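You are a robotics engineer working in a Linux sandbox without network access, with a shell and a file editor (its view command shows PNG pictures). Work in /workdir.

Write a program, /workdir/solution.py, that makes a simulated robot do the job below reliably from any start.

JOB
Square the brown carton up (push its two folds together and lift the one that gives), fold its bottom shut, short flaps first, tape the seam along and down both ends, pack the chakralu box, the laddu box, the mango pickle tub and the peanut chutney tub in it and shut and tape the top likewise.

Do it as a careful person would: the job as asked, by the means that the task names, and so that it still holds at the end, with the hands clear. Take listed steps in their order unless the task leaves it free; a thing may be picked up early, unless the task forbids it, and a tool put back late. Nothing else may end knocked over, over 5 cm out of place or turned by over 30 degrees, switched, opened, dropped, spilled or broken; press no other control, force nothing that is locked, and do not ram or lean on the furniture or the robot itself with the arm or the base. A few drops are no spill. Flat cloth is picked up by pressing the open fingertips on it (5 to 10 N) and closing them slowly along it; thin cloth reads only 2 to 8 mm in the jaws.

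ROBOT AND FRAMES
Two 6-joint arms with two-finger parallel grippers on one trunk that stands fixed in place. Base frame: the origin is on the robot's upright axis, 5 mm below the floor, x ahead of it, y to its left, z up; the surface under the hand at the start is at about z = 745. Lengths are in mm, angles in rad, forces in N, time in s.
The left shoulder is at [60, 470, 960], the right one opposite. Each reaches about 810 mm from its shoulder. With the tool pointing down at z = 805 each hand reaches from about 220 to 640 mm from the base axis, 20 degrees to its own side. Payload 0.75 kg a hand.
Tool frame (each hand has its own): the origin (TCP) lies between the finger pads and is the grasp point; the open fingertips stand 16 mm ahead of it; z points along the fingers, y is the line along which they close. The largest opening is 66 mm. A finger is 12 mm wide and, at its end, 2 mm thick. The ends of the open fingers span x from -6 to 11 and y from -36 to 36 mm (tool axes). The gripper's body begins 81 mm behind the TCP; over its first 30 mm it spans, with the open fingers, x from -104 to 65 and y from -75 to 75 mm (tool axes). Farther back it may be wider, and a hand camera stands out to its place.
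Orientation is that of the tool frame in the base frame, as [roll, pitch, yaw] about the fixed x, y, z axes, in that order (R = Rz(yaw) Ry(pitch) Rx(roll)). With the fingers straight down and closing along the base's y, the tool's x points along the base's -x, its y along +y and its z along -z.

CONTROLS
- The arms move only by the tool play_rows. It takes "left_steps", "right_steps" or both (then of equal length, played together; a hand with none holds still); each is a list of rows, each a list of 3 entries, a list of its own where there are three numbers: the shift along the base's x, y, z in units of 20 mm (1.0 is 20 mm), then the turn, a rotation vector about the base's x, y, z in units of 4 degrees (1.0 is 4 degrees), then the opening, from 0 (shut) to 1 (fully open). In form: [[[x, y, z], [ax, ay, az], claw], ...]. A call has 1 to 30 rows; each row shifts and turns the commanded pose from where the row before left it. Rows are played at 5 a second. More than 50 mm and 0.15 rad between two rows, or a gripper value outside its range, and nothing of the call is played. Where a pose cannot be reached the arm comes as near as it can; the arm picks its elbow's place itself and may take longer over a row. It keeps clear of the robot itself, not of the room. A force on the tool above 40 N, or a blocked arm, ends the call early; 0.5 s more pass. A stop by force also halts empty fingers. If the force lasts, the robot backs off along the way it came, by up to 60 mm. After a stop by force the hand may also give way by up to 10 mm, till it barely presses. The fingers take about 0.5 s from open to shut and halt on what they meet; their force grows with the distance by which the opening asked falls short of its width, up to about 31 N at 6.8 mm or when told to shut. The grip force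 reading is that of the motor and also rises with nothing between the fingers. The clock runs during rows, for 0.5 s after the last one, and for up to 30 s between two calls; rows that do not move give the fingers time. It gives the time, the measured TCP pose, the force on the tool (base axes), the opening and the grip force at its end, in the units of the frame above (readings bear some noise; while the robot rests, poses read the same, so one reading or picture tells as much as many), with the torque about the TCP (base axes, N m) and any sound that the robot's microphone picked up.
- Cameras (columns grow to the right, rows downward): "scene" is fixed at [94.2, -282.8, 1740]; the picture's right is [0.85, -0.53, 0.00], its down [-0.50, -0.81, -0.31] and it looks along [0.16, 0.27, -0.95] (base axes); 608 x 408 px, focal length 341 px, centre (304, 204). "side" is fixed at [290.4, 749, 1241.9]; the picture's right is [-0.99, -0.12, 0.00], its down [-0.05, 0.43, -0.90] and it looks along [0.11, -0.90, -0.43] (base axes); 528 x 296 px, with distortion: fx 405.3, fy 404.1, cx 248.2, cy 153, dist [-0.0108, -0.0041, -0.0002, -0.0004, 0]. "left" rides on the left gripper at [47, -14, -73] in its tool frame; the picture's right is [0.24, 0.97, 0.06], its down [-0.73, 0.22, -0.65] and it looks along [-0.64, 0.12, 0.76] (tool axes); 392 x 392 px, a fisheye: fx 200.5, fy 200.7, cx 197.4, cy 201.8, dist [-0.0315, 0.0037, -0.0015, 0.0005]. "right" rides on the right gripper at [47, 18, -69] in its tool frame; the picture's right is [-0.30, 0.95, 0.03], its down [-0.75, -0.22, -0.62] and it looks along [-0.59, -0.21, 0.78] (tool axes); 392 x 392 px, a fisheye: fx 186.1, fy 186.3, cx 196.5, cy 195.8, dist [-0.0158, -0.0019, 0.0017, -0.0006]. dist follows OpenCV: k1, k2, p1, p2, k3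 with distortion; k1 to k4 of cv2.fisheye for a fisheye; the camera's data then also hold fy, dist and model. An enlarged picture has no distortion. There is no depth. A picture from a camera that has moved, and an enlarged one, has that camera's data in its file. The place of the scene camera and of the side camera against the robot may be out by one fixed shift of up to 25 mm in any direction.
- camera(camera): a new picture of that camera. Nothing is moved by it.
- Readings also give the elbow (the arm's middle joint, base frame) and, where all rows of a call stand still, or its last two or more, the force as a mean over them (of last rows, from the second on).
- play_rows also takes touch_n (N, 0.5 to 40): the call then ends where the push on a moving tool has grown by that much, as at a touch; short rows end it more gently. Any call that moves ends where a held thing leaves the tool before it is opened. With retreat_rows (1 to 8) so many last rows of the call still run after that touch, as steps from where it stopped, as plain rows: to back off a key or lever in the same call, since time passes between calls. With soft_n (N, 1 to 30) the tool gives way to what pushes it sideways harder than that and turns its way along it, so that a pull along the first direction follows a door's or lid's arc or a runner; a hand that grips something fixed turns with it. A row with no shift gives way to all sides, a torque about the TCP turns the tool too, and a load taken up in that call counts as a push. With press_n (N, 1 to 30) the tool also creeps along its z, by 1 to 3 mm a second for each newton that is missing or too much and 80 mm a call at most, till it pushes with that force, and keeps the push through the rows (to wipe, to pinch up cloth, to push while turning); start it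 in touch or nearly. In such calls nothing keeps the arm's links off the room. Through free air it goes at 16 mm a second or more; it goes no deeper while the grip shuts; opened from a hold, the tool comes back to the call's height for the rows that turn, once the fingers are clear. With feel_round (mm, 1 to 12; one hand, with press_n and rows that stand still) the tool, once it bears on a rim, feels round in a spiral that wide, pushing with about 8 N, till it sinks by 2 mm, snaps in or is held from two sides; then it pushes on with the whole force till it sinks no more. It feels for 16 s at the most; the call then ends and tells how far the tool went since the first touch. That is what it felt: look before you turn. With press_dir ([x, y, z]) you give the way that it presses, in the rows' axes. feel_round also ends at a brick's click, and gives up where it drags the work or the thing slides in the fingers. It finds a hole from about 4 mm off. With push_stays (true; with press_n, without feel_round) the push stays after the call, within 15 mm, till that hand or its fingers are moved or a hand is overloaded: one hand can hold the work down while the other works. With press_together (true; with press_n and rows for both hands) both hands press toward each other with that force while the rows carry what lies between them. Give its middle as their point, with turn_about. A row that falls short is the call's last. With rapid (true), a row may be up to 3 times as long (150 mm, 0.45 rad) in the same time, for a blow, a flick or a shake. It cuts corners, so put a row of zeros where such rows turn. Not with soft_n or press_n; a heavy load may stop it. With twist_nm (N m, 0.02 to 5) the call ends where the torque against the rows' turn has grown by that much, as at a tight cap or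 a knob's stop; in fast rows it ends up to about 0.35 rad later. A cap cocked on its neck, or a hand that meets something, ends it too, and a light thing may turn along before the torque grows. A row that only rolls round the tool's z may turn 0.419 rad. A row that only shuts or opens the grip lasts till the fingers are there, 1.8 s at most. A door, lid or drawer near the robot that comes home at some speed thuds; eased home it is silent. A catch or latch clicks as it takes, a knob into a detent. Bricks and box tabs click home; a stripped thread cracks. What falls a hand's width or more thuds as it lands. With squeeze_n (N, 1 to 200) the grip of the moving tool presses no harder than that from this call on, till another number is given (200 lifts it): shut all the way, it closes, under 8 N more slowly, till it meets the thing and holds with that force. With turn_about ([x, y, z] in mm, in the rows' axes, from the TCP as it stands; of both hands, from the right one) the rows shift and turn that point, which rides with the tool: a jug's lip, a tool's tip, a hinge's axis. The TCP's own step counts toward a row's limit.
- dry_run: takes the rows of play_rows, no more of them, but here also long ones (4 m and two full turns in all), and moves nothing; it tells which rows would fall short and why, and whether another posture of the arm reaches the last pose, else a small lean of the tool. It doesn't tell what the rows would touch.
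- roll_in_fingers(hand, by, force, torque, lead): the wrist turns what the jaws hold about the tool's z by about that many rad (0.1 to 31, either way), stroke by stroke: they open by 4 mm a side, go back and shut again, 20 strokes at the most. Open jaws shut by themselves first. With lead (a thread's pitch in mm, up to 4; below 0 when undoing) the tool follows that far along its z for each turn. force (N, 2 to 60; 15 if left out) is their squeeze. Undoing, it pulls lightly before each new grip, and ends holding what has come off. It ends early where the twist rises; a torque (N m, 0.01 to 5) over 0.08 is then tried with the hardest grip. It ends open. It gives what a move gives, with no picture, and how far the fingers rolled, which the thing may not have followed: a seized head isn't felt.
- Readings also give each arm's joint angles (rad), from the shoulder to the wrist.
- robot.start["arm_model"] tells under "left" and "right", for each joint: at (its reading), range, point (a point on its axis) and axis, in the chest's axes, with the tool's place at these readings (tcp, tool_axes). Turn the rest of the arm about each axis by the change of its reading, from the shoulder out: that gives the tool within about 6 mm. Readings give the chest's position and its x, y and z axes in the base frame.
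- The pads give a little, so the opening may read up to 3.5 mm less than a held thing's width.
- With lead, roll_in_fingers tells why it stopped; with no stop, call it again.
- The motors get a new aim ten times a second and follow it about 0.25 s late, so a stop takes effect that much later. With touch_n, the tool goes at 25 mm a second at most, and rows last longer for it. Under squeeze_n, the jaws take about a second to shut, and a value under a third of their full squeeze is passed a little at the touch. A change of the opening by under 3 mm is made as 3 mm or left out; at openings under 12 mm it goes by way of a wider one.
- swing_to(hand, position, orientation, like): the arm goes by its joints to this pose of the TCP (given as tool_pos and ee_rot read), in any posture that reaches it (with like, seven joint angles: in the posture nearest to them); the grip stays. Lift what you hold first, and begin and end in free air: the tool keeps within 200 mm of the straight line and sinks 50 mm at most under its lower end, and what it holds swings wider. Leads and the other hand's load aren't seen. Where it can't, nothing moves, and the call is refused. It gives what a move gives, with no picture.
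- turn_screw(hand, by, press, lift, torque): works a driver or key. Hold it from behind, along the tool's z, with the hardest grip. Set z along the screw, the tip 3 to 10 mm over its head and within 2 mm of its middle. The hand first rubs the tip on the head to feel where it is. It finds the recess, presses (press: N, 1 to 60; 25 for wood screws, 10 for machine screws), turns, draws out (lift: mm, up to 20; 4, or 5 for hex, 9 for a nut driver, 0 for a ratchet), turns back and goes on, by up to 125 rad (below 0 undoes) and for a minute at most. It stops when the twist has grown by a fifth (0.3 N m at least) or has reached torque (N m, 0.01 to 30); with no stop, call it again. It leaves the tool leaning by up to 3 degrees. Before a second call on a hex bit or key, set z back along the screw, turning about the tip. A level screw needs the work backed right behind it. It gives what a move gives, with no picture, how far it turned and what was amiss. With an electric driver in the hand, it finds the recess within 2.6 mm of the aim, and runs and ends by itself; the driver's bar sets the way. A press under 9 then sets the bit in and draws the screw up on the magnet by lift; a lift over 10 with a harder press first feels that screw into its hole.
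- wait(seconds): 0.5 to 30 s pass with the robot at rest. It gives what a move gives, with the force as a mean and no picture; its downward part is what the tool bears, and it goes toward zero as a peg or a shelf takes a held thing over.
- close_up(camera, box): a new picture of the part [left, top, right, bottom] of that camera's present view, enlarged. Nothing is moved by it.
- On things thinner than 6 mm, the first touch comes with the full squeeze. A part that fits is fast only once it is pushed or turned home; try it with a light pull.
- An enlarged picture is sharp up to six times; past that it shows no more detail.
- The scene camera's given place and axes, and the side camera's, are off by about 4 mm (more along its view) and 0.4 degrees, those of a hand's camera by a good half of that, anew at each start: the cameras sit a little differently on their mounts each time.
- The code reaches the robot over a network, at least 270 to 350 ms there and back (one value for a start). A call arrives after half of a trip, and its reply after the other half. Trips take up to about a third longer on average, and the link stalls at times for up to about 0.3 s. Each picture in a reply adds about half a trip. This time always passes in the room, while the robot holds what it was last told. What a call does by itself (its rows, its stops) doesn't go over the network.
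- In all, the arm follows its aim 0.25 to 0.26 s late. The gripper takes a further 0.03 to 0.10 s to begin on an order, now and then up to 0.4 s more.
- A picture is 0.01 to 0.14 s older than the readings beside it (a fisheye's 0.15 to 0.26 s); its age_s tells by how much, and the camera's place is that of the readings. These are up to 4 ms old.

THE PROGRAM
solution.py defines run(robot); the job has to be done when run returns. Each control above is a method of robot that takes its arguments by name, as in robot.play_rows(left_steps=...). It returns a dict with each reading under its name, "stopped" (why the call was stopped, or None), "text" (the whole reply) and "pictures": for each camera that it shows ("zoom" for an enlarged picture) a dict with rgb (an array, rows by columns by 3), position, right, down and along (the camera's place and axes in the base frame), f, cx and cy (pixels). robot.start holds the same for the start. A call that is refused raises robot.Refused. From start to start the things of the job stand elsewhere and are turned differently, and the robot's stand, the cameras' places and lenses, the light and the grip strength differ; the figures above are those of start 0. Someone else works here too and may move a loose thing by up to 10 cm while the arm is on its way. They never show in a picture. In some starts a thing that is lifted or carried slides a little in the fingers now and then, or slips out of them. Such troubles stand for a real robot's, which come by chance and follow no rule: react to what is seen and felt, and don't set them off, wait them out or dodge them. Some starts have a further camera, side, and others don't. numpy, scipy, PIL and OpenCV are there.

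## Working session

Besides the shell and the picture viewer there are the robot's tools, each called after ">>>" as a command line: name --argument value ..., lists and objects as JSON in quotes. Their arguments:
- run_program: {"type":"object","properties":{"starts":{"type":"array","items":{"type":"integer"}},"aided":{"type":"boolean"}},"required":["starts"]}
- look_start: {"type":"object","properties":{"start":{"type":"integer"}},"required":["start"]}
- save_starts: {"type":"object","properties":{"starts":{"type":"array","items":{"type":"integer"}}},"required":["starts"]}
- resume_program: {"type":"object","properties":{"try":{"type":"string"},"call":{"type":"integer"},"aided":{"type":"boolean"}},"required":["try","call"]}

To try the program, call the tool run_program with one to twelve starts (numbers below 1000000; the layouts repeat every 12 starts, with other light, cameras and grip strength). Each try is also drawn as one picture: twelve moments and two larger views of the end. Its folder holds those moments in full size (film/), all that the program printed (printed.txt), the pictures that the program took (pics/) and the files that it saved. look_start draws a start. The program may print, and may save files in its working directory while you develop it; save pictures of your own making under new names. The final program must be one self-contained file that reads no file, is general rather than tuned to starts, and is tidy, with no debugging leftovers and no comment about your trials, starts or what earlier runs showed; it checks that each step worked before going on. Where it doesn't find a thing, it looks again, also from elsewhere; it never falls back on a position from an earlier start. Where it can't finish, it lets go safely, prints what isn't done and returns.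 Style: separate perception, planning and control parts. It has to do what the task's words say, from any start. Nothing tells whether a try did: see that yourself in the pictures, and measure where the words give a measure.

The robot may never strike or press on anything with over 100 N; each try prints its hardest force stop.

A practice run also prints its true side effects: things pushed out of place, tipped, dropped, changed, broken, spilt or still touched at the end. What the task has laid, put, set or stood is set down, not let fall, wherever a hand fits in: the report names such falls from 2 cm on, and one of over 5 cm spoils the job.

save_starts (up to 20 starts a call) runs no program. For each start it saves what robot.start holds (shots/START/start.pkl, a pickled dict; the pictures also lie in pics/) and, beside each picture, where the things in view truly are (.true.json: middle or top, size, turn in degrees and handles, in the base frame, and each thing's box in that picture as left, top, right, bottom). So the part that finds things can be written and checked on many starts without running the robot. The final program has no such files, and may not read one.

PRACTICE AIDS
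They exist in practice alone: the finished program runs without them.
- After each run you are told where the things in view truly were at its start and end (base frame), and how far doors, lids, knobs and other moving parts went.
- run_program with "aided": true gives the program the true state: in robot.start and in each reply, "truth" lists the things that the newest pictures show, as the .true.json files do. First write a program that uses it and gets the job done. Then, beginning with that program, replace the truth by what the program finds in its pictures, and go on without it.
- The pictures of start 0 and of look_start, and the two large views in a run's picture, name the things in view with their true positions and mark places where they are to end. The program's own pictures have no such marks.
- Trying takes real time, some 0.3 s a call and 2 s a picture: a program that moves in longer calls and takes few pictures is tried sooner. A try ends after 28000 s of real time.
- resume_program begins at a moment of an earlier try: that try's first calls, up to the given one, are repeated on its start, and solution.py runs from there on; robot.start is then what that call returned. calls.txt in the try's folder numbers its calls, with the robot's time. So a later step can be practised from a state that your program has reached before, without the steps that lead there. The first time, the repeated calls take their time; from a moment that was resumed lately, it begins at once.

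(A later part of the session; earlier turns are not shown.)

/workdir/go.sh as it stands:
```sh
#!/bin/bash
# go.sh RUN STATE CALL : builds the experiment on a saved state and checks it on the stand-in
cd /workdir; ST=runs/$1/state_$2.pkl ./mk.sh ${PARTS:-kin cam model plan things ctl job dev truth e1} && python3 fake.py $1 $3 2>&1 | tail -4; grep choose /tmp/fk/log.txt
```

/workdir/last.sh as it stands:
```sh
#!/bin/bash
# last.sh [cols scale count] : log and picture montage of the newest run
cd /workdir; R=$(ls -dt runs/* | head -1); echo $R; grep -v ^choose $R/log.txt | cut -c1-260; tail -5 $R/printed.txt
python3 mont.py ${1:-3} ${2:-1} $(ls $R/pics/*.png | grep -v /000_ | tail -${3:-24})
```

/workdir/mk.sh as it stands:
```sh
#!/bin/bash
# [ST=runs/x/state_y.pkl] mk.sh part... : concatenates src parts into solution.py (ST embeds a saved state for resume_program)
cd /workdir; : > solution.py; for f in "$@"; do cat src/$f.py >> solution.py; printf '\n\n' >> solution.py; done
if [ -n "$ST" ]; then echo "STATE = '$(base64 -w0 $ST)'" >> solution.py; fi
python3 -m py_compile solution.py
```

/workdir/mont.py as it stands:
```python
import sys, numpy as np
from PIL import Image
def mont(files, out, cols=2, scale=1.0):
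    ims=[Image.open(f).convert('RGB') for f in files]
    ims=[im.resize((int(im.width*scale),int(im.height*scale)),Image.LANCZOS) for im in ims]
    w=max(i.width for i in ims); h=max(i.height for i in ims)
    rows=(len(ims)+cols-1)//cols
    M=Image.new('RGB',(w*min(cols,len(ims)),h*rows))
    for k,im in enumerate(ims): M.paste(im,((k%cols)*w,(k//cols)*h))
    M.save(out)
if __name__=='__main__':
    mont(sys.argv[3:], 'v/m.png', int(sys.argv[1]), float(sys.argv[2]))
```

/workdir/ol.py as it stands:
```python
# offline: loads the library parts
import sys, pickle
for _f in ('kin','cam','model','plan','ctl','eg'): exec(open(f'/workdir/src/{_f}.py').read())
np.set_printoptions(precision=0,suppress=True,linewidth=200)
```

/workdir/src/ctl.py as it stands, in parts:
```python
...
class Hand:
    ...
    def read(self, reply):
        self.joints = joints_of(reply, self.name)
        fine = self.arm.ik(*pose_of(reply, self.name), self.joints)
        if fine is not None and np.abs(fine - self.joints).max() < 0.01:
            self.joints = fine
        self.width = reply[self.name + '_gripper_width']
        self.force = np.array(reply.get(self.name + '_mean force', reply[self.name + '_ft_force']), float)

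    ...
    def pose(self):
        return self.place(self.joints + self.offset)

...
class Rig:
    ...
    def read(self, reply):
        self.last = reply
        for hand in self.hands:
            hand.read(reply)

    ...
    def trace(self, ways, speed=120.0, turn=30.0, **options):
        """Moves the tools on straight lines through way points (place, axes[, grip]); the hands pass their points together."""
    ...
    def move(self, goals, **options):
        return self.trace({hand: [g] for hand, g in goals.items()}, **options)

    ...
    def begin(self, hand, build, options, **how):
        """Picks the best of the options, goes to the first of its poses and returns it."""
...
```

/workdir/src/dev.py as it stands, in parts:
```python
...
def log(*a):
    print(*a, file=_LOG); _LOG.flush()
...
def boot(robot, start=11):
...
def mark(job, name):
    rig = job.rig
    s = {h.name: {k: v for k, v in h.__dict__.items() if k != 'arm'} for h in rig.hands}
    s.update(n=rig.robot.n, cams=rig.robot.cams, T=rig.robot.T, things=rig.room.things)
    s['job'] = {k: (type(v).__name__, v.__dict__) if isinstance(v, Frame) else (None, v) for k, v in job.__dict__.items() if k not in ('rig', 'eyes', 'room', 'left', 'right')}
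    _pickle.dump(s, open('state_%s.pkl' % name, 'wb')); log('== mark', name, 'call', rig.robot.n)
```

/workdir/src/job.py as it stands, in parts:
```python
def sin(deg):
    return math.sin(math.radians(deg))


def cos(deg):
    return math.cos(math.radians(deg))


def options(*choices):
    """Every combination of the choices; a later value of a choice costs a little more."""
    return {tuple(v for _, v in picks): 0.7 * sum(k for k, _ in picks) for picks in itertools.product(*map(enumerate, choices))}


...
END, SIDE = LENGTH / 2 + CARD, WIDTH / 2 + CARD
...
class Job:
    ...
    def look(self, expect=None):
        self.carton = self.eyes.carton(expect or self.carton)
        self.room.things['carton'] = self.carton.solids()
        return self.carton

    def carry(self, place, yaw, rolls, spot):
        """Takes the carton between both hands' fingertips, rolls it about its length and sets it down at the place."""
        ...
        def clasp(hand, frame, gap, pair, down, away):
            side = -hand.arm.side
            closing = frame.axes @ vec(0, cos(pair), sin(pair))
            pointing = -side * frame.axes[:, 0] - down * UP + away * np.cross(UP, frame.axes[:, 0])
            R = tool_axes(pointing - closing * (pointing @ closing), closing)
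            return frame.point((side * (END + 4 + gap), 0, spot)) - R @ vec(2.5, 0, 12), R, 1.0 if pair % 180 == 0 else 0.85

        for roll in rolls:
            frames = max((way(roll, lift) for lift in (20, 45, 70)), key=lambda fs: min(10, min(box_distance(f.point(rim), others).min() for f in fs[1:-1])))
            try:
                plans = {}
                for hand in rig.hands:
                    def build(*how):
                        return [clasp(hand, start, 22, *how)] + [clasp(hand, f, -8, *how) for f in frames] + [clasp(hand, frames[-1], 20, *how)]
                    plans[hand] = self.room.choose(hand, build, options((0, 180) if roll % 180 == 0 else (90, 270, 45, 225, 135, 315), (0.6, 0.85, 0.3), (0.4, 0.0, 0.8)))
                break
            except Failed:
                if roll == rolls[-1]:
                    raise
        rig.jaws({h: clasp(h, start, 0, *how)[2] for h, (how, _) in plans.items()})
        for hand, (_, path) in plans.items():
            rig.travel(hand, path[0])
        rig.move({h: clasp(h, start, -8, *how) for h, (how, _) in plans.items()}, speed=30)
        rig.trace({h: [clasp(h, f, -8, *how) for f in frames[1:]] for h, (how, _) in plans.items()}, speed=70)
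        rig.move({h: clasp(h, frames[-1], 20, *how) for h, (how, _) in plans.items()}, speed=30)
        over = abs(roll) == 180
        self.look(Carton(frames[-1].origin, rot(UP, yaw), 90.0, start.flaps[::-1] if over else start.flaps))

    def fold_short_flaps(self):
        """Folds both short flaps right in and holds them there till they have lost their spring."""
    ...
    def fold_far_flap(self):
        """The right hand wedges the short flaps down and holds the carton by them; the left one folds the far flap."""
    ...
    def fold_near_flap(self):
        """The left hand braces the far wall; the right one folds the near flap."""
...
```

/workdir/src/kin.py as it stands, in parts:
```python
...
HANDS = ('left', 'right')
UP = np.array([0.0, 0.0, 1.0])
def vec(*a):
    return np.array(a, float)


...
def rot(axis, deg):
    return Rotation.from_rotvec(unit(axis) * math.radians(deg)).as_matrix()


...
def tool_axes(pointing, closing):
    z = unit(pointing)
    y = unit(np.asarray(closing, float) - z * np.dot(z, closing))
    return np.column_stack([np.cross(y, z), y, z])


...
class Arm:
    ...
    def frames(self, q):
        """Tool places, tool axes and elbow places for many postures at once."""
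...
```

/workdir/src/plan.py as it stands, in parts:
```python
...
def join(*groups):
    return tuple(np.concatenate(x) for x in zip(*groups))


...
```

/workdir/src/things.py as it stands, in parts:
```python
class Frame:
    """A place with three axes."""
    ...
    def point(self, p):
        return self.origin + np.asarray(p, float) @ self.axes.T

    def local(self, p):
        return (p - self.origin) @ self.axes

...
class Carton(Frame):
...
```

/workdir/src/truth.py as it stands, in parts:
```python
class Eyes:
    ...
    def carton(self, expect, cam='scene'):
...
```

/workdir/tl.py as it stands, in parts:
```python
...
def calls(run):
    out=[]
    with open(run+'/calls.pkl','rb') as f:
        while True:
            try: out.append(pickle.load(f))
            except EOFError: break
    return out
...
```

View /workdir/v/m.png

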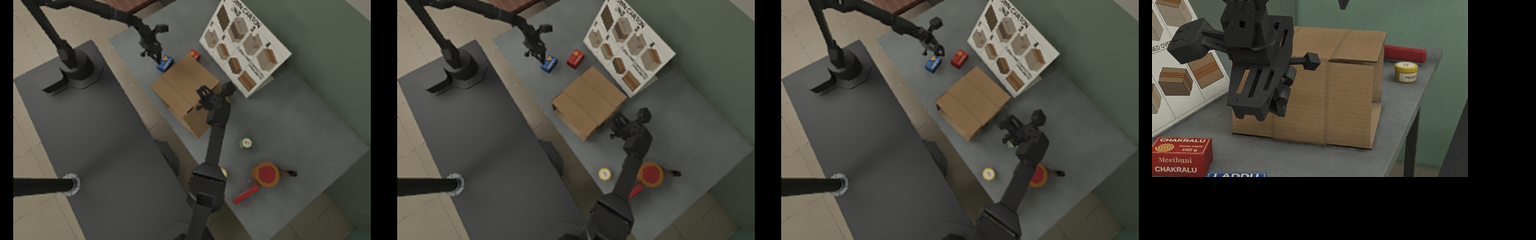

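```bash
cd /workdir && python3 - <<'EOF'
s=open('src/job.py').read()
s=s.replace("""        rig.trace({h: [clasp(h, f, -8, *how) for f in frames[1:]] for h, (how, _) in plans.items()}, speed=70)
""","""        for k in range(0, len(frames), 3):
            rig.trace({h: [clasp(h, f, -8, *how) for f in frames[k:k + 3]] for h, (how, _) in plans.items()}, speed=70)
            c = self.eyes.carton(frames[k:k + 3][-1])
            log('   tips', *[c.local(h.pose[0] + h.pose[1] @ vec(2.5, s * (h.width / 2 + 1.5), 12)) for h in rig.hands for s in (-1, 1)], *[c.axes.T @ h.force for h in rig.hands])
""")
open('src/job.py','w').write(s)
EOF
cat > src/e1.py <<'EOF'
def run(robot):
    robot, rig, job = boot(robot)
    job.look(Carton((459, -5, 820), rot(UP, -79) @ rot(X, 90)))
    job.carry(vec(410, -50), -60, (-90,), 4); mark(job, 'stand')
EOF
./go.sh 020_start11 open 20
```

```text
0.5 s
fake ok
choose left (225, 0.6, 0.4) gap 15 ease 0.35 [ 20.  47. 110. -69. -75.  67.] [ 67.  22. 128.  48. -43. 105.]
choose right (90, 0.6, 0.4) gap 15 ease 0.34 [  18.   45.   85.   69.   65. -124.] [ 12.  51.  89.  93.  88. -50.]
```

>>> resume_program --try "020_start11" --call 20 --aided true

```text
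start 11: the program ran to its end; ended at 89 s after 19 calls; force stops 0; side effects: the hand isn't clear of pc pickle; picture: runs/040_start11/film.png
truly, at the start (base frame, mm): brown carton middle [446.0, 51.0, 744.0], turned -79.0 degrees; chakralu box middle [569.0, 262.0, 762.0], turned -157.0 degrees; brown carton inside top [402.0, 43.0, 820.0], turned -79.0 degrees; laddu box middle [435.0, 315.0, 760.0], turned -155.0 degrees; mango pickle tub middle [531.0, -264.0, 761.0], turned -56.0 degrees; peanut chutney tub middle [350.0, -313.0, 761.0], turned -83.0 degrees; brown carton back bottom flap middle [386.0, -113.0, 753.0], turned to 0.0 degrees (shut 90.0, open 0.0); brown carton back wall middle [474.0, -96.0, 753.0], turned to 178.0 degrees (shut 90.0, open 0.0); brown carton left bottom flap middle [356.0, 70.0, 750.0], turned to 0.0 degrees (shut 90.0, open 0.0); brown carton front bottom flap middle [359.0, 35.0, 744.0], turned to 0.0 degrees (shut 90.0, open 0.0); brown carton left wall middle [440.0, 85.0, 750.0], turned to 2.0 degrees (shut 90.0, open 0.0); brown carton back top flap middle [561.0, -80.0, 753.0], turned to 0.0 degrees (shut 90.0, open 0.0); brown carton left top flap middle [523.0, 101.0, 750.0], turned to 0.0 degrees (shut 90.0, open 0.0); brown carton front top flap middle [533.0, 67.0, 744.0], turned to 0.0 degrees (shut 90.0, open 0.0); red tape gun middle [482.0, -432.0, 771.0], turned -3.0 degrees
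truly, at the end (base frame, mm): brown carton middle [364.0, -77.0, 868.0], turned -37.0 degrees; chakralu box middle [569.0, 262.0, 762.0], turned -157.0 degrees; brown carton inside top [410.0, -16.0, 913.0], turned -37.0 degrees; laddu box middle [435.0, 315.0, 760.0], turned -155.0 degrees; peanut chutney tub middle [350.0, -313.0, 761.0], turned -83.0 degrees; brown carton left wall middle [344.0, 25.0, 868.0], turned to 62.8 degrees (shut 90.0, open 0.0); brown carton right wall middle [521.0, -111.0, 868.0], turned to 62.8 degrees (shut 90.0, open 0.0); brown carton left bottom flap middle [344.0, 25.0, 953.0], turned to 0.1 degrees (shut 90.0, open 0.0); brown carton left top flap middle [344.0, 25.0, 783.0], turned to 0.0 degrees (shut 90.0, open 0.0); brown carton right bottom flap middle [521.0, -111.0, 953.0], turned to 0.0 degrees (shut 90.0, open 0.0); brown carton right top flap middle [521.0, -111.0, 783.0], turned to 0.0 degrees (shut 90.0, open 0.0); brown carton front bottom flap middle [364.0, -77.0, 957.0], turned to 0.0 degrees (shut 90.0, open 0.0); brown carton back wall middle [501.0, -9.0, 868.0], turned to 117.2 degrees (shut 90.0, open 0.0); brown carton front top flap middle [364.0, -77.0, 779.0], turned to 0.2 degrees (shut 90.0, open 0.0); brown carton back bottom flap middle [501.0, -9.0, 957.0], turned to -0.0 degrees (shut 90.0, open 0.0); brown carton back top flap middle [501.0, -9.0, 779.0], turned to 0.4 degrees (shut 90.0, open 0.0)
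truly, parts that move: brown carton back bottom flap turns from 90 (shut) to 0 (open) degrees: 0 at the start, 0 to 0 on the way, -0 at the end; brown carton back wall turns from 90 (shut) to 0 (open) degrees: 178 at the start, 92.3 to 178 on the way, 117.2 at the end; brown carton left bottom flap turns from 90 (shut) to 0 (open) degrees: 0 at the start, 0 to 0.1 on the way, 0.1 at the end; brown carton front bottom flap turns from 90 (shut) to 0 (open) degrees: 0 at the start, 0 to 0 on the way, 0 at the end; brown carton left wall turns from 90 (shut) to 0 (open) degrees: 2 at the start, 2 to 87.7 on the way, 62.8 at the end; brown carton back top flap turns from 90 (shut) to 0 (open) degrees: 0 at the start, 0 to 0.4 on the way, 0.4 at the end; brown carton left top flap turns from 90 (shut) to 0 (open) degrees: 0 at the start, 0 to 0 on the way, 0 at the end; brown carton front top flap turns from 90 (shut) to 0 (open) degrees: 0 at the start, 0 to 0.6 on the way, 0.2 at the end
```

```bash
cd /workdir && ./last.sh 3 0.6 6
```

```text
runs/040_start11
#21 carton [459.6  -8.4 820.5] az -79.0 up [-0.0, 1.0, 0.0] skew 87 [[0, 0, 0, 0], [0, 0, 0, 0]] n 11
#29 carton [455.7 -18.  859.7] az -79.4 up [0.02, 0.99, 0.14] skew 87 [[0, 0, 0, 0], [0, 0, 0, 0]] n 11
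   tips [-116.2   18.9   25.6] [-118.1  -23.3  -15.5] [119.5  -1.7 -28. ] [119.4  -2.2  31.2] [-3.7 -8.8 -9.2] [ 7.  -6.7  1.8]
#31 carton [453.1 -32.5 868.1] az -48.6 up [0.0, 0.0, 1.0] skew 66 [[0, 0, 0, 0], [1, 0, 0, 0]] n 11
   tips [-114.7   14.6   61.2] [-108.9   25.1    3.5] [ 94.  -60.4  16.2] [  70.6 -104.4   48.2] [  7.7   1.3 -10.4] [1.3 2.6 1.7]
#33 carton [439.  -42.2 868. ] az -44.6 up [-0.0, 0.0, 1.0] skew 66 [[0, 0, 0, 0], [1, 0, 0, 0]] n 11
   tips [-110.    24.8   75.2] [-115.9   13.1   17.8] [ 90.6 -65.   23.7] [ 76.6 -93.7  73.5] [-4.2  1.6 -8.6] [-3.6 -5.   4.4]
#35 carton [434.6 -43.  868. ] az -39.6 up [0.0, 0.0, 1.0] skew 64 [[0, 0, 0, 0], [0, 0, 0, 0]] n 11
   tips [-107.    36.2   59.2] [-121.3    3.3   12.5] [ 90.1 -62.2   9.7] [ 86.5 -70.7  68.2] [-4.2  1.1 -6.9] [2.1 0.3 3.6]
#37 carton [432.5 -42.9 868. ] az -37.0 up [0.0, 0.0, 1.0] skew 63 [[0, 0, 0, 0], [0, 0, 0, 0]] n 11
   tips [-106.1   40.    24.9] [-122.9    1.3  -16.2] [ 88.3 -63.1 -19.5] [ 88.4 -63.3  39.7] [-7.   3.6  5.1] [-5.2 -8.8  5.8]
#39 carton [432.5 -43.  868. ] az -37.1 up [0.0, 0.0, 1.0] skew 63 [[0, 0, 0, 0], [0, 0, 0, 0]] n 11
== mark stand call 39
```

View /workdir/v/m.png

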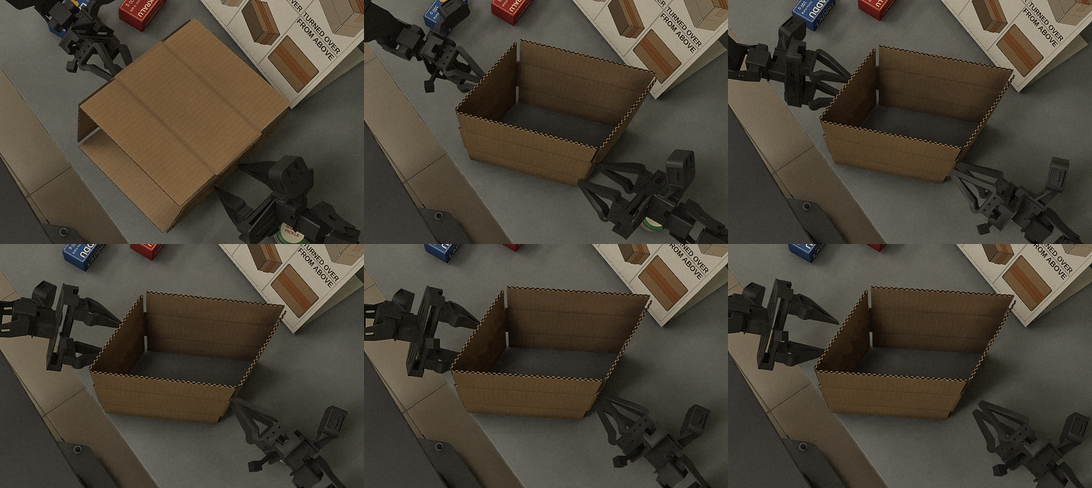

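```bash
cd /workdir && python3 - <<'EOF'
s=open('src/job.py').read()
s=s.replace("""            return frame.point((side * (END + 4 + gap), 0, spot)) - R @ vec(2.5, 0, 12), R, 1.0 if pair % 180 == 0 else 0.85
""","""            corner = Frame.TIP + X * np.clip(-15 * side * R[:, 0] @ frame.axes[:, 0], -5, 5)
            return frame.point((side * (END + gap), *spot)) - R @ corner, R, 1.0
""")
s=s.replace("options((0, 180) if roll % 180 == 0 else (90, 270, 45, 225, 135, 315), (0.6, 0.85, 0.3), (0.4, 0.0, 0.8))","options((0, 180, 20, 200, -20, 160), (0.6, 0.85, 0.3), (0.4, 0.0, 0.8))")
s=s.replace("-8, *how","-7, *how")
open('src/job.py','w').write(s)
EOF
cat > src/e1.py <<'EOF'
def run(robot):
    robot, rig, job = boot(robot)
    job.look(Carton((459, -5, 820), rot(UP, -79) @ rot(X, 90)))
    job.carry(vec(410, -50), -60, (-90,), (28, 0)); mark(job, 'stand')
    if abs(job.carton.yaw + 60) > 8: return
    job.fold_short_flaps(); mark(job, 'short')
    job.fold_far_flap(); mark(job, 'far')
    job.fold_near_flap(); mark(job, 'tent')
EOF
./go.sh 020_start11 open 20 | head -4
```

```text
1.2 s
fake ok
choose left (0, 0.6, 0.0) gap 22 ease 0.34 [ 21.  45. 115. -59. -79. -73.] [ 46.  18. 128. -27. -27.  17.]
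choose right (0, 0.85, 0.8) gap 23 ease 0.33 [ 23.  45. 114. 138.  74. -76.] [18. 51. 58. 48. 87. 68.]
```

>>> resume_program --try "020_start11" --call 20 --aided true

```text
start 11: the program ran to its end; ended at 93 s after 19 calls; force stops 0; side effects: parcel back is still touched; picture: runs/041_start11/film.png
truly, at the start (base frame, mm): brown carton middle [446.0, 51.0, 744.0], turned -79.0 degrees; chakralu box middle [569.0, 262.0, 762.0], turned -157.0 degrees; brown carton inside top [402.0, 43.0, 820.0], turned -79.0 degrees; laddu box middle [435.0, 315.0, 760.0], turned -155.0 degrees; mango pickle tub middle [531.0, -264.0, 761.0], turned -56.0 degrees; peanut chutney tub middle [350.0, -313.0, 761.0], turned -83.0 degrees; brown carton back bottom flap middle [386.0, -113.0, 753.0], turned to 0.0 degrees (shut 90.0, open 0.0); brown carton back wall middle [474.0, -96.0, 753.0], turned to 178.0 degrees (shut 90.0, open 0.0); brown carton left bottom flap middle [356.0, 70.0, 750.0], turned to 0.0 degrees (shut 90.0, open 0.0); brown carton front bottom flap middle [359.0, 35.0, 744.0], turned to 0.0 degrees (shut 90.0, open 0.0); brown carton left wall middle [440.0, 85.0, 750.0], turned to 2.0 degrees (shut 90.0, open 0.0); brown carton back top flap middle [561.0, -80.0, 753.0], turned to 0.0 degrees (shut 90.0, open 0.0); brown carton left top flap middle [523.0, 101.0, 750.0], turned to 0.0 degrees (shut 90.0, open 0.0); brown carton front top flap middle [533.0, 67.0, 744.0], turned to 0.0 degrees (shut 90.0, open 0.0); red tape gun middle [482.0, -432.0, 771.0], turned -3.0 degrees
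truly, at the end (base frame, mm): brown carton middle [418.0, -39.0, 744.0], turned -72.0 degrees; chakralu box middle [569.0, 262.0, 762.0], turned -157.0 degrees; brown carton inside top [376.0, -53.0, 820.0], turned -72.0 degrees; laddu box middle [435.0, 315.0, 760.0], turned -155.0 degrees; mango pickle tub middle [534.0, -264.0, 761.0], turned -56.0 degrees; peanut chutney tub middle [350.0, -313.0, 761.0], turned -83.0 degrees; brown carton back top flap middle [533.0, -107.0, 859.0], turned to 0.1 degrees (shut 90.0, open 0.0); brown carton back wall middle [449.0, -134.0, 859.0], turned to 131.7 degrees (shut 90.0, open 0.0); brown carton right top flap middle [548.0, -167.0, 800.0], turned to 0.0 degrees (shut 90.0, open 0.0); brown carton right wall middle [467.0, -193.0, 800.0], turned to 48.3 degrees (shut 90.0, open 0.0); brown carton left wall middle [399.0, 19.0, 803.0], turned to 48.3 degrees (shut 90.0, open 0.0); brown carton left bottom flap middle [318.0, -7.0, 803.0], turned to 0.0 degrees (shut 90.0, open 0.0); brown carton back bottom flap middle [364.0, -161.0, 859.0], turned to 0.1 degrees (shut 90.0, open 0.0); brown carton left top flap middle [480.0, 45.0, 803.0], turned to -0.0 degrees (shut 90.0, open 0.0); brown carton right bottom flap middle [387.0, -219.0, 800.0], turned to -0.0 degrees (shut 90.0, open 0.0); brown carton front top flap middle [503.0, -12.0, 744.0], turned to 1.1 degrees (shut 90.0, open 0.0)
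truly, parts that move: brown carton back bottom flap turns from 90 (shut) to 0 (open) degrees: 0 at the start, 0 to 0.1 on the way, 0.1 at the end; brown carton back wall turns from 90 (shut) to 0 (open) degrees: 178 at the start, 69.4 to 178 on the way, 131.7 at the end; brown carton left bottom flap turns from 90 (shut) to 0 (open) degrees: 0 at the start, 0 to 0 on the way, 0 at the end; brown carton front bottom flap turns from 90 (shut) to 0 (open) degrees: 0 at the start, 0 to 0.2 on the way, 0.2 at the end; brown carton left wall turns from 90 (shut) to 0 (open) degrees: 2 at the start, 2 to 110.6 on the way, 48.3 at the end; brown carton back top flap turns from 90 (shut) to 0 (open) degrees: 0 at the start, 0 to 0.1 on the way, 0.1 at the end; brown carton left top flap turns from 90 (shut) to 0 (open) degrees: 0 at the start, 0 to 0 on the way, -0 at the end; brown carton front top flap turns from 90 (shut) to 0 (open) degrees: 0 at the start, 0 to 1.2 on the way, 1.1 at the end
```

```bash
cd /workdir && ./last.sh 5 0.5 10
```

```text
runs/041_start11
#21 carton [459.6  -8.4 820.5] az -79.0 up [-0.0, 1.0, 0.0] skew 87 [[0, 0, 0, 0], [0, 0, 0, 0]] n 11
#29 carton [457.9 -18.7 856.6] az -78.6 up [-0.01, 0.99, 0.14] skew 90 [[0, 0, 0, 0], [0, 0, 0, 0]] n 11
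   tips [-118.1   -7.9    2.8] [-117.4   61.     2.1] [120.7  -2.8  -0. ] [121.6  66.1   0.4] [-1.3 -8.7 -8.2] [ 4.7 -9.2 -8.3]
#31 carton [428.8 -38.9 859.5] az -76.1 up [-0.36, 0.93, -0.0] skew 111 [[0, 0, 0, 0], [1, 0, 0, 0]] n 11
   tips [-115.9  -10.8    5.9] [-135.9   43.3  -31.7] [94.2 73.1  7.7] [ 74.2 127.8 -29. ] [ 8.8 -5.7 -6.3] [ 3.7 -6.6 -0.2]
#33 carton [420.2 -46.1 820.2] az -72.3 up [0.0, 1.0, 0.0] skew 85 [[0, 0, 0, 0], [1, 0, 0, 0]] n 12
   tips [-110.2   87.3   17.9] [-111.   124.5  -40.1] [114.9  89.6  14.5] [114.3 127.4 -43.2] [-2.6 -8.3  0.5] [-0.2  0.7  9.7]
#35 carton [425.9 -63.5 816.4] az -72.3 up [0.0, 1.0, 0.0] skew 71 [[0, 0, 0, 0], [1, 0, 0, 0]] n 12
   tips [-127.4   78.6   35. ] [-137.8   88.5  -32.4] [97.4 84.1  0.3] [ 87.2  94.4 -67.1] [-9.5  2.4  3.9] [-0.6  0.7 14.7]
#37 carton [433.4 -87.2 800.9] az -72.1 up [0.0, -1.0, 0.0] skew 132 [[0, 0, 1, 0], [0, 0, 0, 0]] n 11
   tips [-149.7  -67.1  -40.7] [-164.1  -66.8   26.7] [ 72.3 -69.    4.6] [ 57.9 -69.   72. ] [ 3.4 -5.   1.3] [ 0.6 -3.9 -4.7]
#39 carton [433.3 -86.8 801.4] az -72.2 up [-0.0, 1.0, 0.0] skew 48 [[0, 0, 0, 0], [1, 0, 0, 0]] n 11
== mark stand call 39
```

View /workdir/v/m.png

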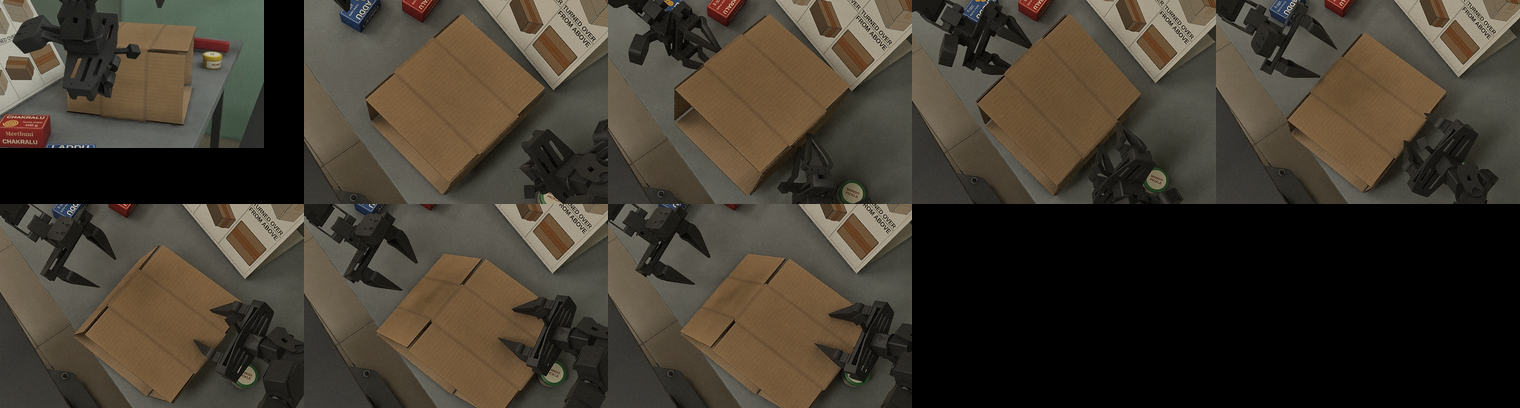

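```bash
cd /workdir && cat > src/e1.py <<'EOF'
def run(robot):
    global log
    robot, rig, job = boot(robot); L, Rt = rig.hands
    job.look(Carton((459, -5, 820), rot(UP, -79) @ rot(X, 90)))
    def clasp(hand, frame, gap, lean, sign, dz=0):
        side = -hand.arm.side
        R = frame.axes @ tool_axes((-side * cos(lean), 0, -sin(lean)), (0, sign, 0))
        corner = Frame.TIP + X * np.clip(-15 * side * R[:, 0] @ frame.axes[:, 0], -5, 5)
        return frame.point((side * (END + gap), 30 + dz, 0)) - R @ corner, R, 1.0
    real = log
    for lean, sign in ((0, 1), (20, 1), (38, 1), (20, -1), (38, -1)):
        log = lambda *a: None
        f = job.look(); how = {L: (0, 1), Rt: (lean, sign)}
        for h in how: rig.begin(h, lambda: [clasp(h, f, 20, *how[h]), clasp(h, f, -12, *how[h], 20)], {(): 0})
        rig.move({h: clasp(h, f, -11, *how[h]) for h in how}, speed=30)
        out = []
        for gap in (-11, -8, -6, -4, -2):
            rig.trace({h: [clasp(h, f, gap, *how[h], dz) for dz in (30, 15, 25)] for h in how}, speed=40)
            c = job.look()
            tips = [c.local(h.pose[0] + h.pose[1] @ Frame.TIP) for h in how]
            out.append('%d: v %.0f %.0f u %.1f %.1f' % (gap, tips[0][1], tips[1][1], tips[0][0], tips[1][0]))
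            if max(t[1] for t in tips) > 42: break
        real(lean, sign, 'skew %.0f' % f.skew, ' | '.join(out))
        rig.trace({h: [clasp(h, f, gap, *how[h]), clasp(h, f, 20, *how[h])] for h in how}, speed=30)
EOF
./go.sh 020_start11 open 20 | head -4
```

```text
0.3 s
fake ok
```

>>> resume_program --try "020_start11" --call 20 --aided true

```text
start 11: the program ran to its end; ended at 181 s after 78 calls; force stops 0; side effects: parcel right is still touched; picture: runs/042_start11/film.png
truly, at the start (base frame, mm): brown carton middle [446.0, 51.0, 744.0], turned -79.0 degrees; chakralu box middle [569.0, 262.0, 762.0], turned -157.0 degrees; brown carton inside top [402.0, 43.0, 820.0], turned -79.0 degrees; laddu box middle [435.0, 315.0, 760.0], turned -155.0 degrees; mango pickle tub middle [531.0, -264.0, 761.0], turned -56.0 degrees; peanut chutney tub middle [350.0, -313.0, 761.0], turned -83.0 degrees; brown carton back bottom flap middle [386.0, -113.0, 753.0], turned to 0.0 degrees (shut 90.0, open 0.0); brown carton back wall middle [474.0, -96.0, 753.0], turned to 178.0 degrees (shut 90.0, open 0.0); brown carton left bottom flap middle [356.0, 70.0, 750.0], turned to 0.0 degrees (shut 90.0, open 0.0); brown carton front bottom flap middle [359.0, 35.0, 744.0], turned to 0.0 degrees (shut 90.0, open 0.0); brown carton left wall middle [440.0, 85.0, 750.0], turned to 2.0 degrees (shut 90.0, open 0.0); brown carton back top flap middle [561.0, -80.0, 753.0], turned to 0.0 degrees (shut 90.0, open 0.0); brown carton left top flap middle [523.0, 101.0, 750.0], turned to 0.0 degrees (shut 90.0, open 0.0); brown carton front top flap middle [533.0, 67.0, 744.0], turned to 0.0 degrees (shut 90.0, open 0.0); red tape gun middle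 [482.0, -432.0, 771.0], turned -3.0 degrees
truly, at the end (base frame, mm): brown carton middle [478.0, -37.0, 744.0], turned -79.0 degrees; chakralu box middle [569.0, 262.0, 762.0], turned -157.0 degrees; laddu box middle [435.0, 315.0, 760.0], turned -155.0 degrees; mango pickle tub middle [546.0, -271.0, 761.0], turned -56.0 degrees; peanut chutney tub middle [350.0, -313.0, 761.0], turned -83.0 degrees; brown carton right wall middle [502.0, -159.0, 819.0], turned to 80.3 degrees (shut 90.0, open 0.0); brown carton left wall middle [459.0, 61.0, 820.0], turned to 80.3 degrees (shut 90.0, open 0.0); brown carton right bottom flap middle [418.0, -175.0, 819.0], turned to -0.0 degrees (shut 90.0, open 0.0); brown carton left bottom flap middle [376.0, 45.0, 820.0], turned to 0.0 degrees (shut 90.0, open 0.0); brown carton right top flap middle [585.0, -143.0, 819.0], turned to -0.0 degrees (shut 90.0, open 0.0); brown carton left top flap middle [543.0, 77.0, 820.0], turned to 0.0 degrees (shut 90.0, open 0.0); brown carton back wall middle [483.0, -61.0, 895.0], turned to 99.7 degrees (shut 90.0, open 0.0); brown carton back bottom flap middle [396.0, -78.0, 895.0], turned to 0.1 degrees (shut 90.0, open 0.0); brown carton back top flap middle [570.0, -45.0, 895.0], turned to 0.1 degrees (shut 90.0, open 0.0); brown carton front bottom flap middle [391.0, -54.0, 744.0], turned to 1.0 degrees (shut 90.0, open 0.0); brown carton front top flap middle [566.0, -20.0, 744.0], turned to 0.5 degrees (shut 90.0, open 0.0)
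truly, parts that move: brown carton back bottom flap turns from 90 (shut) to 0 (open) degrees: 0 at the start, 0 to 0.1 on the way, 0.1 at the end; brown carton back wall turns from 90 (shut) to 0 (open) degrees: 178 at the start, 89 to 178 on the way, 99.7 at the end; brown carton left bottom flap turns from 90 (shut) to 0 (open) degrees: 0 at the start, 0 to 0 on the way, 0 at the end; brown carton front bottom flap turns from 90 (shut) to 0 (open) degrees: 0 at the start, 0 to 1.3 on the way, 1 at the end; brown carton left wall turns from 90 (shut) to 0 (open) degrees: 2 at the start, 2 to 91 on the way, 80.3 at the end; brown carton back top flap turns from 90 (shut) to 0 (open) degrees: 0 at the start, 0 to 0.1 on the way, 0.1 at the end; brown carton left top flap turns from 90 (shut) to 0 (open) degrees: 0 at the start, 0 to 0 on the way, 0 at the end; brown carton front top flap turns from 90 (shut) to 0 (open) degrees: 0 at the start, 0 to 0.6 on the way, 0.5 at the end
```

```bash
cd /workdir && ./last.sh 5 0.5 10
```

```text
runs/042_start11
#21 carton [459.6  -8.4 820.5] az -79.0 up [-0.0, 1.0, 0.0] skew 87 [[0, 0, 0, 0], [0, 0, 0, 0]] n 11
0 1 skew 87 -11: v 29 37 u -113.5 113.5 | -8: v 30 37 u -113.5 113.2 | -6: v 30 37 u -113.5 113.0 | -4: v 31 38 u -113.7 113.4 | -2: v 57 58 u -113.6 114.1
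20 1 skew 87 -11: v 30 36 u -113.1 116.2 | -8: v 30 36 u -113.5 115.5 | -6: v 30 36 u -113.3 115.3 | -4: v 30 36 u -113.6 115.4 | -2: v 57 57 u -112.5 116.6
38 1 skew 79 -11: v 28 33 u -112.7 118.4 | -8: v 29 33 u -113.3 117.7 | -6: v 29 33 u -113.1 117.9 | -4: v 30 34 u -112.8 118.0 | -2: v 56 58 u -113.0 118.0
20 -1 skew 80 -11: v 28 33 u -113.0 115.8 | -8: v 28 33 u -113.2 115.1 | -6: v 28 33 u -113.4 115.0 | -4: v 46 41 u -111.8 116.4
38 -1 skew 87 -11: v 29 36 u -113.3 116.7 | -8: v 30 35 u -113.2 116.8 | -6: v 29 36 u -113.3 116.9 | -4: v 35 39 u -112.9 116.8 | -2: v 55 58 u -113.3 117.1
```

```bash
cd /workdir && sed -i "s/,'eg'/,'things'/" ol.py && python3 - <<'EOF'
exec(open('/workdir/ol.py').read())
from tl import calls
np.set_printoptions(precision=1,suppress=True,linewidth=200)
F=rot(UP,-79)
for n,name,kw,r in calls('/workdir/runs/042_start11'):
    if 24<n<40 and 'left_tool_pos' in r: print(n,*[x for h in HANDS for x in (np.array(r[h+'_tool_pos'])@F,np.array(r[h+'_ft_force'])@F)])
EOF
```

```text
25 [-52.7 448.1 855.6] [-4.8 -7.6  6.3] [285.5 429.  938.6] [-1.   0.4 -6.9]
26 [-52.5 448.3 855.8] [-4.2 -6.2  6.1] [286.2 429.  939.2] [-0.5  2.  -4.4]
27 [-52.5 448.3 855.8] [-4.8 -5.5  6.1] [246.3 449.8 858.1] [-0.4 -6.2 11.7]
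28 [-30.4 455.9 854.1] [-20.8  -7.5  10. ] [227.  456.8 855. ] [14.  -9.3  8.7]
29 [-29.7 456.4 877.2] [ -7.6   8.9 -10.9] [227.8 455.9 875. ] [ 9.8 12.7 -9.2]
31 [-29.2 453.8 878.7] [-0.9  7.4 -9.6] [228.  453.3 875.1] [  4.5  12.2 -10. ]
33 [-30.1 451.7 878. ] [-0.   5.5 -8.5] [227.  451.9 875.5] [ 4.1 11.7 -9.5]
35 [-31.2 449.6 878.8] [ 2.3  5.5 -9.1] [226.4 451.9 875.4] [ 0.  13.2 -9.4]
37 [-31.7 449.8 881.2] [ 5.2  8.4 -9.5] [226.6 449.7 876.1] [-1.8 12.2 -9.1]
39 [-51.9 448.2 858.2] [  5.7   6.8 -10. ] [245.7 448.5 851.3] [-2.4 12.8 -9.5]
```

```bash
cd /workdir && sed -i 's/-7, \*how/-11, *how/g; s/range(0, len(frames), 3)/range(0, len(frames), 2)/; s/frames\[k:k + 3\]/frames[k:k + 2]/g; s/for h, (how, _) in plans.items()}, speed=70)/for h, (how, _) in plans.items()}, speed=35, turn=12)/' src/job.py && ./go.sh 020_start11 open 20 | head -4
```

```text
0.3 s
fake ok
```

>>> resume_program --try "020_start11" --call 20 --aided true

```text
start 11: the program ran to its end; ended at 175 s after 72 calls; force stops 0; side effects: none; picture: runs/043_start11/film.png
truly, at the start (base frame, mm): brown carton middle [446.0, 51.0, 744.0], turned -79.0 degrees; chakralu box middle [569.0, 262.0, 762.0], turned -157.0 degrees; brown carton inside top [402.0, 43.0, 820.0], turned -79.0 degrees; laddu box middle [435.0, 315.0, 760.0], turned -155.0 degrees; mango pickle tub middle [531.0, -264.0, 761.0], turned -56.0 degrees; peanut chutney tub middle [350.0, -313.0, 761.0], turned -83.0 degrees; brown carton back bottom flap middle [386.0, -113.0, 753.0], turned to 0.0 degrees (shut 90.0, open 0.0); brown carton back wall middle [474.0, -96.0, 753.0], turned to 178.0 degrees (shut 90.0, open 0.0); brown carton left bottom flap middle [356.0, 70.0, 750.0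], turned to 0.0 degrees (shut 90.0, open 0.0); brown carton front bottom flap middle [359.0, 35.0, 744.0], turned to 0.0 degrees (shut 90.0, open 0.0); brown carton left wall middle [440.0, 85.0, 750.0], turned to 2.0 degrees (shut 90.0, open 0.0); brown carton back top flap middle [561.0, -80.0, 753.0], turned to 0.0 degrees (shut 90.0, open 0.0); brown carton left top flap middle [523.0, 101.0, 750.0], turned to 0.0 degrees (shut 90.0, open 0.0); brown carton front top flap middle [533.0, 67.0, 744.0], turned to 0.0 degrees (shut 90.0, open 0.0); red tape gun middle [482.0, -432.0, 771.0], turned -3.0 degrees
truly, at the end (base frame, mm): brown carton middle [479.0, -38.0, 744.0], turned -78.0 degrees; chakralu box middle [569.0, 262.0, 762.0], turned -157.0 degrees; laddu box middle [435.0, 315.0, 760.0], turned -155.0 degrees; mango pickle tub middle [543.0, -266.0, 761.0], turned -58.0 degrees; peanut chutney tub middle [350.0, -313.0, 761.0], turned -83.0 degrees; brown carton right wall middle [502.0, -151.0, 820.0], turned to 87.3 degrees (shut 90.0, open 0.0); brown carton left wall middle [457.0, 68.0, 821.0], turned to 87.3 degrees (shut 90.0, open 0.0); brown carton right bottom flap middle [419.0, -168.0, 820.0], turned to -0.0 degrees (shut 90.0, open 0.0); brown carton left bottom flap middle [374.0, 51.0, 821.0], turned to 0.0 degrees (shut 90.0, open 0.0); brown carton left top flap middle [540.0, 85.0, 821.0], turned to 0.0 degrees (shut 90.0, open 0.0); brown carton right top flap middle [585.0, -134.0, 820.0], turned to -0.0 degrees (shut 90.0, open 0.0); brown carton back wall middle [480.0, -45.0, 897.0], turned to 92.7 degrees (shut 90.0, open 0.0); brown carton back bottom flap middle [393.0, -63.0, 897.0], turned to 0.2 degrees (shut 90.0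, open 0.0); brown carton back top flap middle [567.0, -27.0, 897.0], turned to 0.1 degrees (shut 90.0, open 0.0); brown carton front bottom flap middle [392.0, -56.0, 744.0], turned to 0.9 degrees (shut 90.0, open 0.0); brown carton front top flap middle [566.0, -20.0, 744.0], turned to 0.7 degrees (shut 90.0, open 0.0)
truly, parts that move: brown carton back bottom flap turns from 90 (shut) to 0 (open) degrees: 0 at the start, 0 to 0.2 on the way, 0.2 at the end; brown carton back wall turns from 90 (shut) to 0 (open) degrees: 178 at the start, 87.2 to 178 on the way, 92.7 at the end; brown carton left bottom flap turns from 90 (shut) to 0 (open) degrees: 0 at the start, 0 to 0 on the way, 0 at the end; brown carton front bottom flap turns from 90 (shut) to 0 (open) degrees: 0 at the start, 0 to 1.3 on the way, 0.9 at the end; brown carton left wall turns from 90 (shut) to 0 (open) degrees: 2 at the start, 2 to 92.8 on the way, 87.3 at the end; brown carton back top flap turns from 90 (shut) to 0 (open) degrees: 0 at the start, 0 to 0.1 on the way, 0.1 at the end; brown carton left top flap turns from 90 (shut) to 0 (open) degrees: 0 at the start, 0 to 0 on the way, 0 at the end; brown carton front top flap turns from 90 (shut) to 0 (open) degrees: 0 at the start, 0 to 0.7 on the way, 0.7 at the end
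```

```bash
cd /workdir && ./last.sh 5 0.5 10
```

```text
runs/043_start11
#21 carton [459.6  -8.4 820.5] az -79.0 up [-0.0, 1.0, 0.0] skew 87 [[0, 0, 0, 0], [0, 0, 0, 0]] n 11
0 1 skew 87 -11: v 30 35 u -113.6 113.4 | -8: v 29 36 u -113.8 113.1 | -6: v 29 35 u -113.8 112.9 | -4: v 31 36 u -113.6 113.0 | -2: v 56 59 u -112.7 114.2
20 1 skew 80 -11: v 28 36 u -113.6 116.0 | -8: v 29 35 u -113.2 115.9 | -6: v 29 36 u -113.3 115.4 | -4: v 28 36 u -113.6 115.3 | -2: v 56 57 u -113.3 116.0
38 1 skew 80 -11: v 29 45 u -114.5 115.0
20 -1 skew 87 -11: v 29 34 u -112.9 115.8 | -8: v 29 34 u -112.9 115.5 | -6: v 29 33 u -112.4 116.1 | -4: v 29 33 u -113.1 115.7 | -2: v 56 59 u -113.5 115.6
38 -1 skew 87 -11: v 29 36 u -113.1 116.8 | -8: v 29 36 u -113.1 116.8 | -6: v 29 36 u -113.4 116.6 | -4: v 29 36 u -113.8 116.0 | -2: v 55 58 u -113.8 116.6
```

```bash
cd /workdir; cat > src/e1.py <<'EOF'
def run(robot):
    robot, rig, job = boot(robot)
    job.look(Carton((459, -5, 820), rot(UP, -79) @ rot(X, 90)))
    job.carry(vec(410, -50), -60, (-90,), (28, 0)); mark(job, 'stand')
    if abs(job.carton.yaw + 60) > 8: return
    job.fold_short_flaps(); mark(job, 'short')
    job.fold_far_flap(); mark(job, 'far')
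    job.fold_near_flap(); mark(job, 'tent')
EOF
./go.sh 020_start11 open 20 | head -2
```

```text
1.2 s
fake ok
```

>>> resume_program --try "020_start11" --call 20 --aided true

```text
start 11: the program ran to its end; ended at 102 s after 23 calls; force stops 0; side effects: parcel back is still touched; picture: runs/044_start11/film.png
truly, at the start (base frame, mm): brown carton middle [446.0, 51.0, 744.0], turned -79.0 degrees; chakralu box middle [569.0, 262.0, 762.0], turned -157.0 degrees; brown carton inside top [402.0, 43.0, 820.0], turned -79.0 degrees; laddu box middle [435.0, 315.0, 760.0], turned -155.0 degrees; mango pickle tub middle [531.0, -264.0, 761.0], turned -56.0 degrees; peanut chutney tub middle [350.0, -313.0, 761.0], turned -83.0 degrees; brown carton back bottom flap middle [386.0, -113.0, 753.0], turned to 0.0 degrees (shut 90.0, open 0.0); brown carton back wall middle [474.0, -96.0, 753.0], turned to 178.0 degrees (shut 90.0, open 0.0); brown carton left bottom flap middle [356.0, 70.0, 750.0], turned to 0.0 degrees (shut 90.0, open 0.0); brown carton front bottom flap middle [359.0, 35.0, 744.0], turned to 0.0 degrees (shut 90.0, open 0.0); brown carton left wall middle [440.0, 85.0, 750.0], turned to 2.0 degrees (shut 90.0, open 0.0); brown carton back top flap middle [561.0, -80.0, 753.0], turned to 0.0 degrees (shut 90.0, open 0.0); brown carton left top flap middle [523.0, 101.0, 750.0], turned to 0.0 degrees (shut 90.0, open 0.0); brown carton front top flap middle [533.0, 67.0, 744.0], turned to 0.0 degrees (shut 90.0, open 0.0); red tape gun middle [482.0, -432.0, 771.0], turned -3.0 degrees
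truly, at the end (base frame, mm): brown carton middle [422.0, -82.0, 744.0], turned -74.0 degrees; chakralu box middle [569.0, 262.0, 762.0], turned -157.0 degrees; brown carton inside top [379.0, -94.0, 820.0], turned -74.0 degrees; laddu box middle [435.0, 315.0, 760.0], turned -155.0 degrees; mango pickle tub middle [534.0, -264.0, 761.0], turned -56.0 degrees; peanut chutney tub middle [350.0, -313.0, 761.0], turned -83.0 degrees; brown carton back top flap middle [534.0, -154.0, 858.0], turned to 0.8 degrees (shut 90.0, open 0.0); brown carton back wall middle [449.0, -178.0, 859.0], turned to 132.1 degrees (shut 90.0, open 0.0); brown carton right wall middle [466.0, -238.0, 800.0], turned to 47.9 degrees (shut 90.0, open 0.0); brown carton left wall middle [405.0, -23.0, 802.0], turned to 47.9 degrees (shut 90.0, open 0.0); brown carton back bottom flap middle [363.0, -203.0, 859.0], turned to 0.1 degrees (shut 90.0, open 0.0); brown carton left bottom flap middle [323.0, -46.0, 802.0], turned to 0.0 degrees (shut 90.0, open 0.0); brown carton front top flap middle [507.0, -58.0, 744.0], turned to 0.9 degrees (shut 90.0, open 0.0); brown carton right bottom flap middle [384.0, -260.0, 800.0], turned to -0.0 degrees (shut 90.0, open 0.0); brown carton left top flap middle [487.0, 0.0, 802.0], turned to -0.0 degrees (shut 90.0, open 0.0); brown carton front bottom flap middle [336.0, -106.0, 744.0], turned to 0.2 degrees (shut 90.0, open 0.0)
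truly, parts that move: brown carton back bottom flap turns from 90 (shut) to 0 (open) degrees: 0 at the start, 0 to 0.1 on the way, 0.1 at the end; brown carton back wall turns from 90 (shut) to 0 (open) degrees: 178 at the start, 66.2 to 178 on the way, 132.1 at the end; brown carton left bottom flap turns from 90 (shut) to 0 (open) degrees: 0 at the start, 0 to 0 on the way, 0 at the end; brown carton front bottom flap turns from 90 (shut) to 0 (open) degrees: 0 at the start, 0 to 0.2 on the way, 0.2 at the end; brown carton left wall turns from 90 (shut) to 0 (open) degrees: 2 at the start, 2 to 113.8 on the way, 47.9 at the end; brown carton back top flap turns from 90 (shut) to 0 (open) degrees: 0 at the start, 0 to 0.8 on the way, 0.8 at the end; brown carton left top flap turns from 90 (shut) to 0 (open) degrees: 0 at the start, 0 to 0 on the way, -0 at the end; brown carton front top flap turns from 90 (shut) to 0 (open) degrees: 0 at the start, 0 to 3.1 on the way, 0.9 at the end
```

```bash
cd /workdir && ./last.sh 5 0.5 10
```

```text
runs/044_start11
#21 carton [459.6  -8.4 820.5] az -79.0 up [-0.0, 1.0, 0.0] skew 87 [[0, 0, 0, 0], [0, 0, 0, 0]] n 11
#29 carton [468.6 -11.8 838.7] az -78.3 up [0.0, 1.0, 0.0] skew 89 [[0, 0, 0, 0], [0, 0, 0, 0]] n 12
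   tips [-117.2   -7.6    1.9] [-116.    61.3    1.1] [120.9  -2.9  -1.1] [122.2  66.   -1.1] [ -4.7 -11.1  -8.4] [  7.9 -12.5  -6.9]
#31 carton [449.1 -27.1 852.5] az -81.6 up [-0.22, 0.97, 0.1] skew 104 [[0, 0, 0, 0], [3, 0, 0, 0]] n 11
   tips [-115.9  -10.8    5. ] [-132.    55.    -7.9] [111.8  38.7  -0.6] [ 96.1 104.7 -12.8] [-2.  -7.5 -8.5] [  8.7  -8.1 -10.3]
#33 carton [431.6 -40.5 860.1] az -79.6 up [-0.36, 0.93, -0.0] skew 114 [[0, 0, 0, 0], [1, 0, 0, 0]] n 11
   tips [-115.6  -11.5   11.8] [-138.4   41.5  -25.8] [90.7 70.8  2.3] [ 68.2 124.6 -34.4] [ 4.2 -4.8 -7.3] [ 4.7 -6.1 -0. ]
#35 carton [424.8 -86.7 820.5] az -75.1 up [-0.0, 1.0, 0.0] skew 88 [[0, 0, 0, 0], [1, 0, 0, 0]] n 12
   tips [-146.8   83.9   12.2] [-148.4  128.5  -40.2] [72.  86.9  5.7] [ 70.7 132.5 -45.9] [-3.4 -8.1  0.4] [ 1.7  1.2 10.5]
#37 carton [425.  -87.8 820.5] az -75.0 up [-0.0, 1.0, 0.0] skew 87 [[0, 0, 0, 0], [1, 0, 0, 0]] n 12
   tips [-147.1   86.5   21.7] [-153.4  114.8  -40.8] [69.8 88.  -0.1] [ 63.4 117.  -62.2] [-1.8 -7.9  0.7] [ 0.5  0.5 12.4]
#39 carton [ 430.8 -109.1  816. ] az -75.0 up [-0.0, 1.0, 0.0] skew 70 [[0, 0, 0, 0], [1, 0, 0, 0]] n 12
   tips [-167.6   78.5   33.3] [-181.2   88.2  -33.6] [ 47.2  83.9 -10.1] [ 33.7  94.  -76.9] [-9.3  2.7  4.1] [ 1.6  0.3 14.2]
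#41 carton [ 435.5 -130.6  800.7] az -74.2 up [-0.0, 1.0, 0.0] skew 48 [[0, 0, 0, 0], [1, 0, 1, 0]] n 11
   tips [-186.1   67.8   36. ] [-202.7   67.3  -30.8] [ 25.6  68.7 -16.9] [  9.3  68.6 -83.9] [ 3.   4.2 -0.6] [0.6 4.2 5.7]
#43 carton [ 435.3 -130.2  801.1] az -74.2 up [0.0, -1.0, 0.0] skew 132 [[1, 0, 1, 0], [0, 0, 0, 0]] n 11
== mark stand call 43
```

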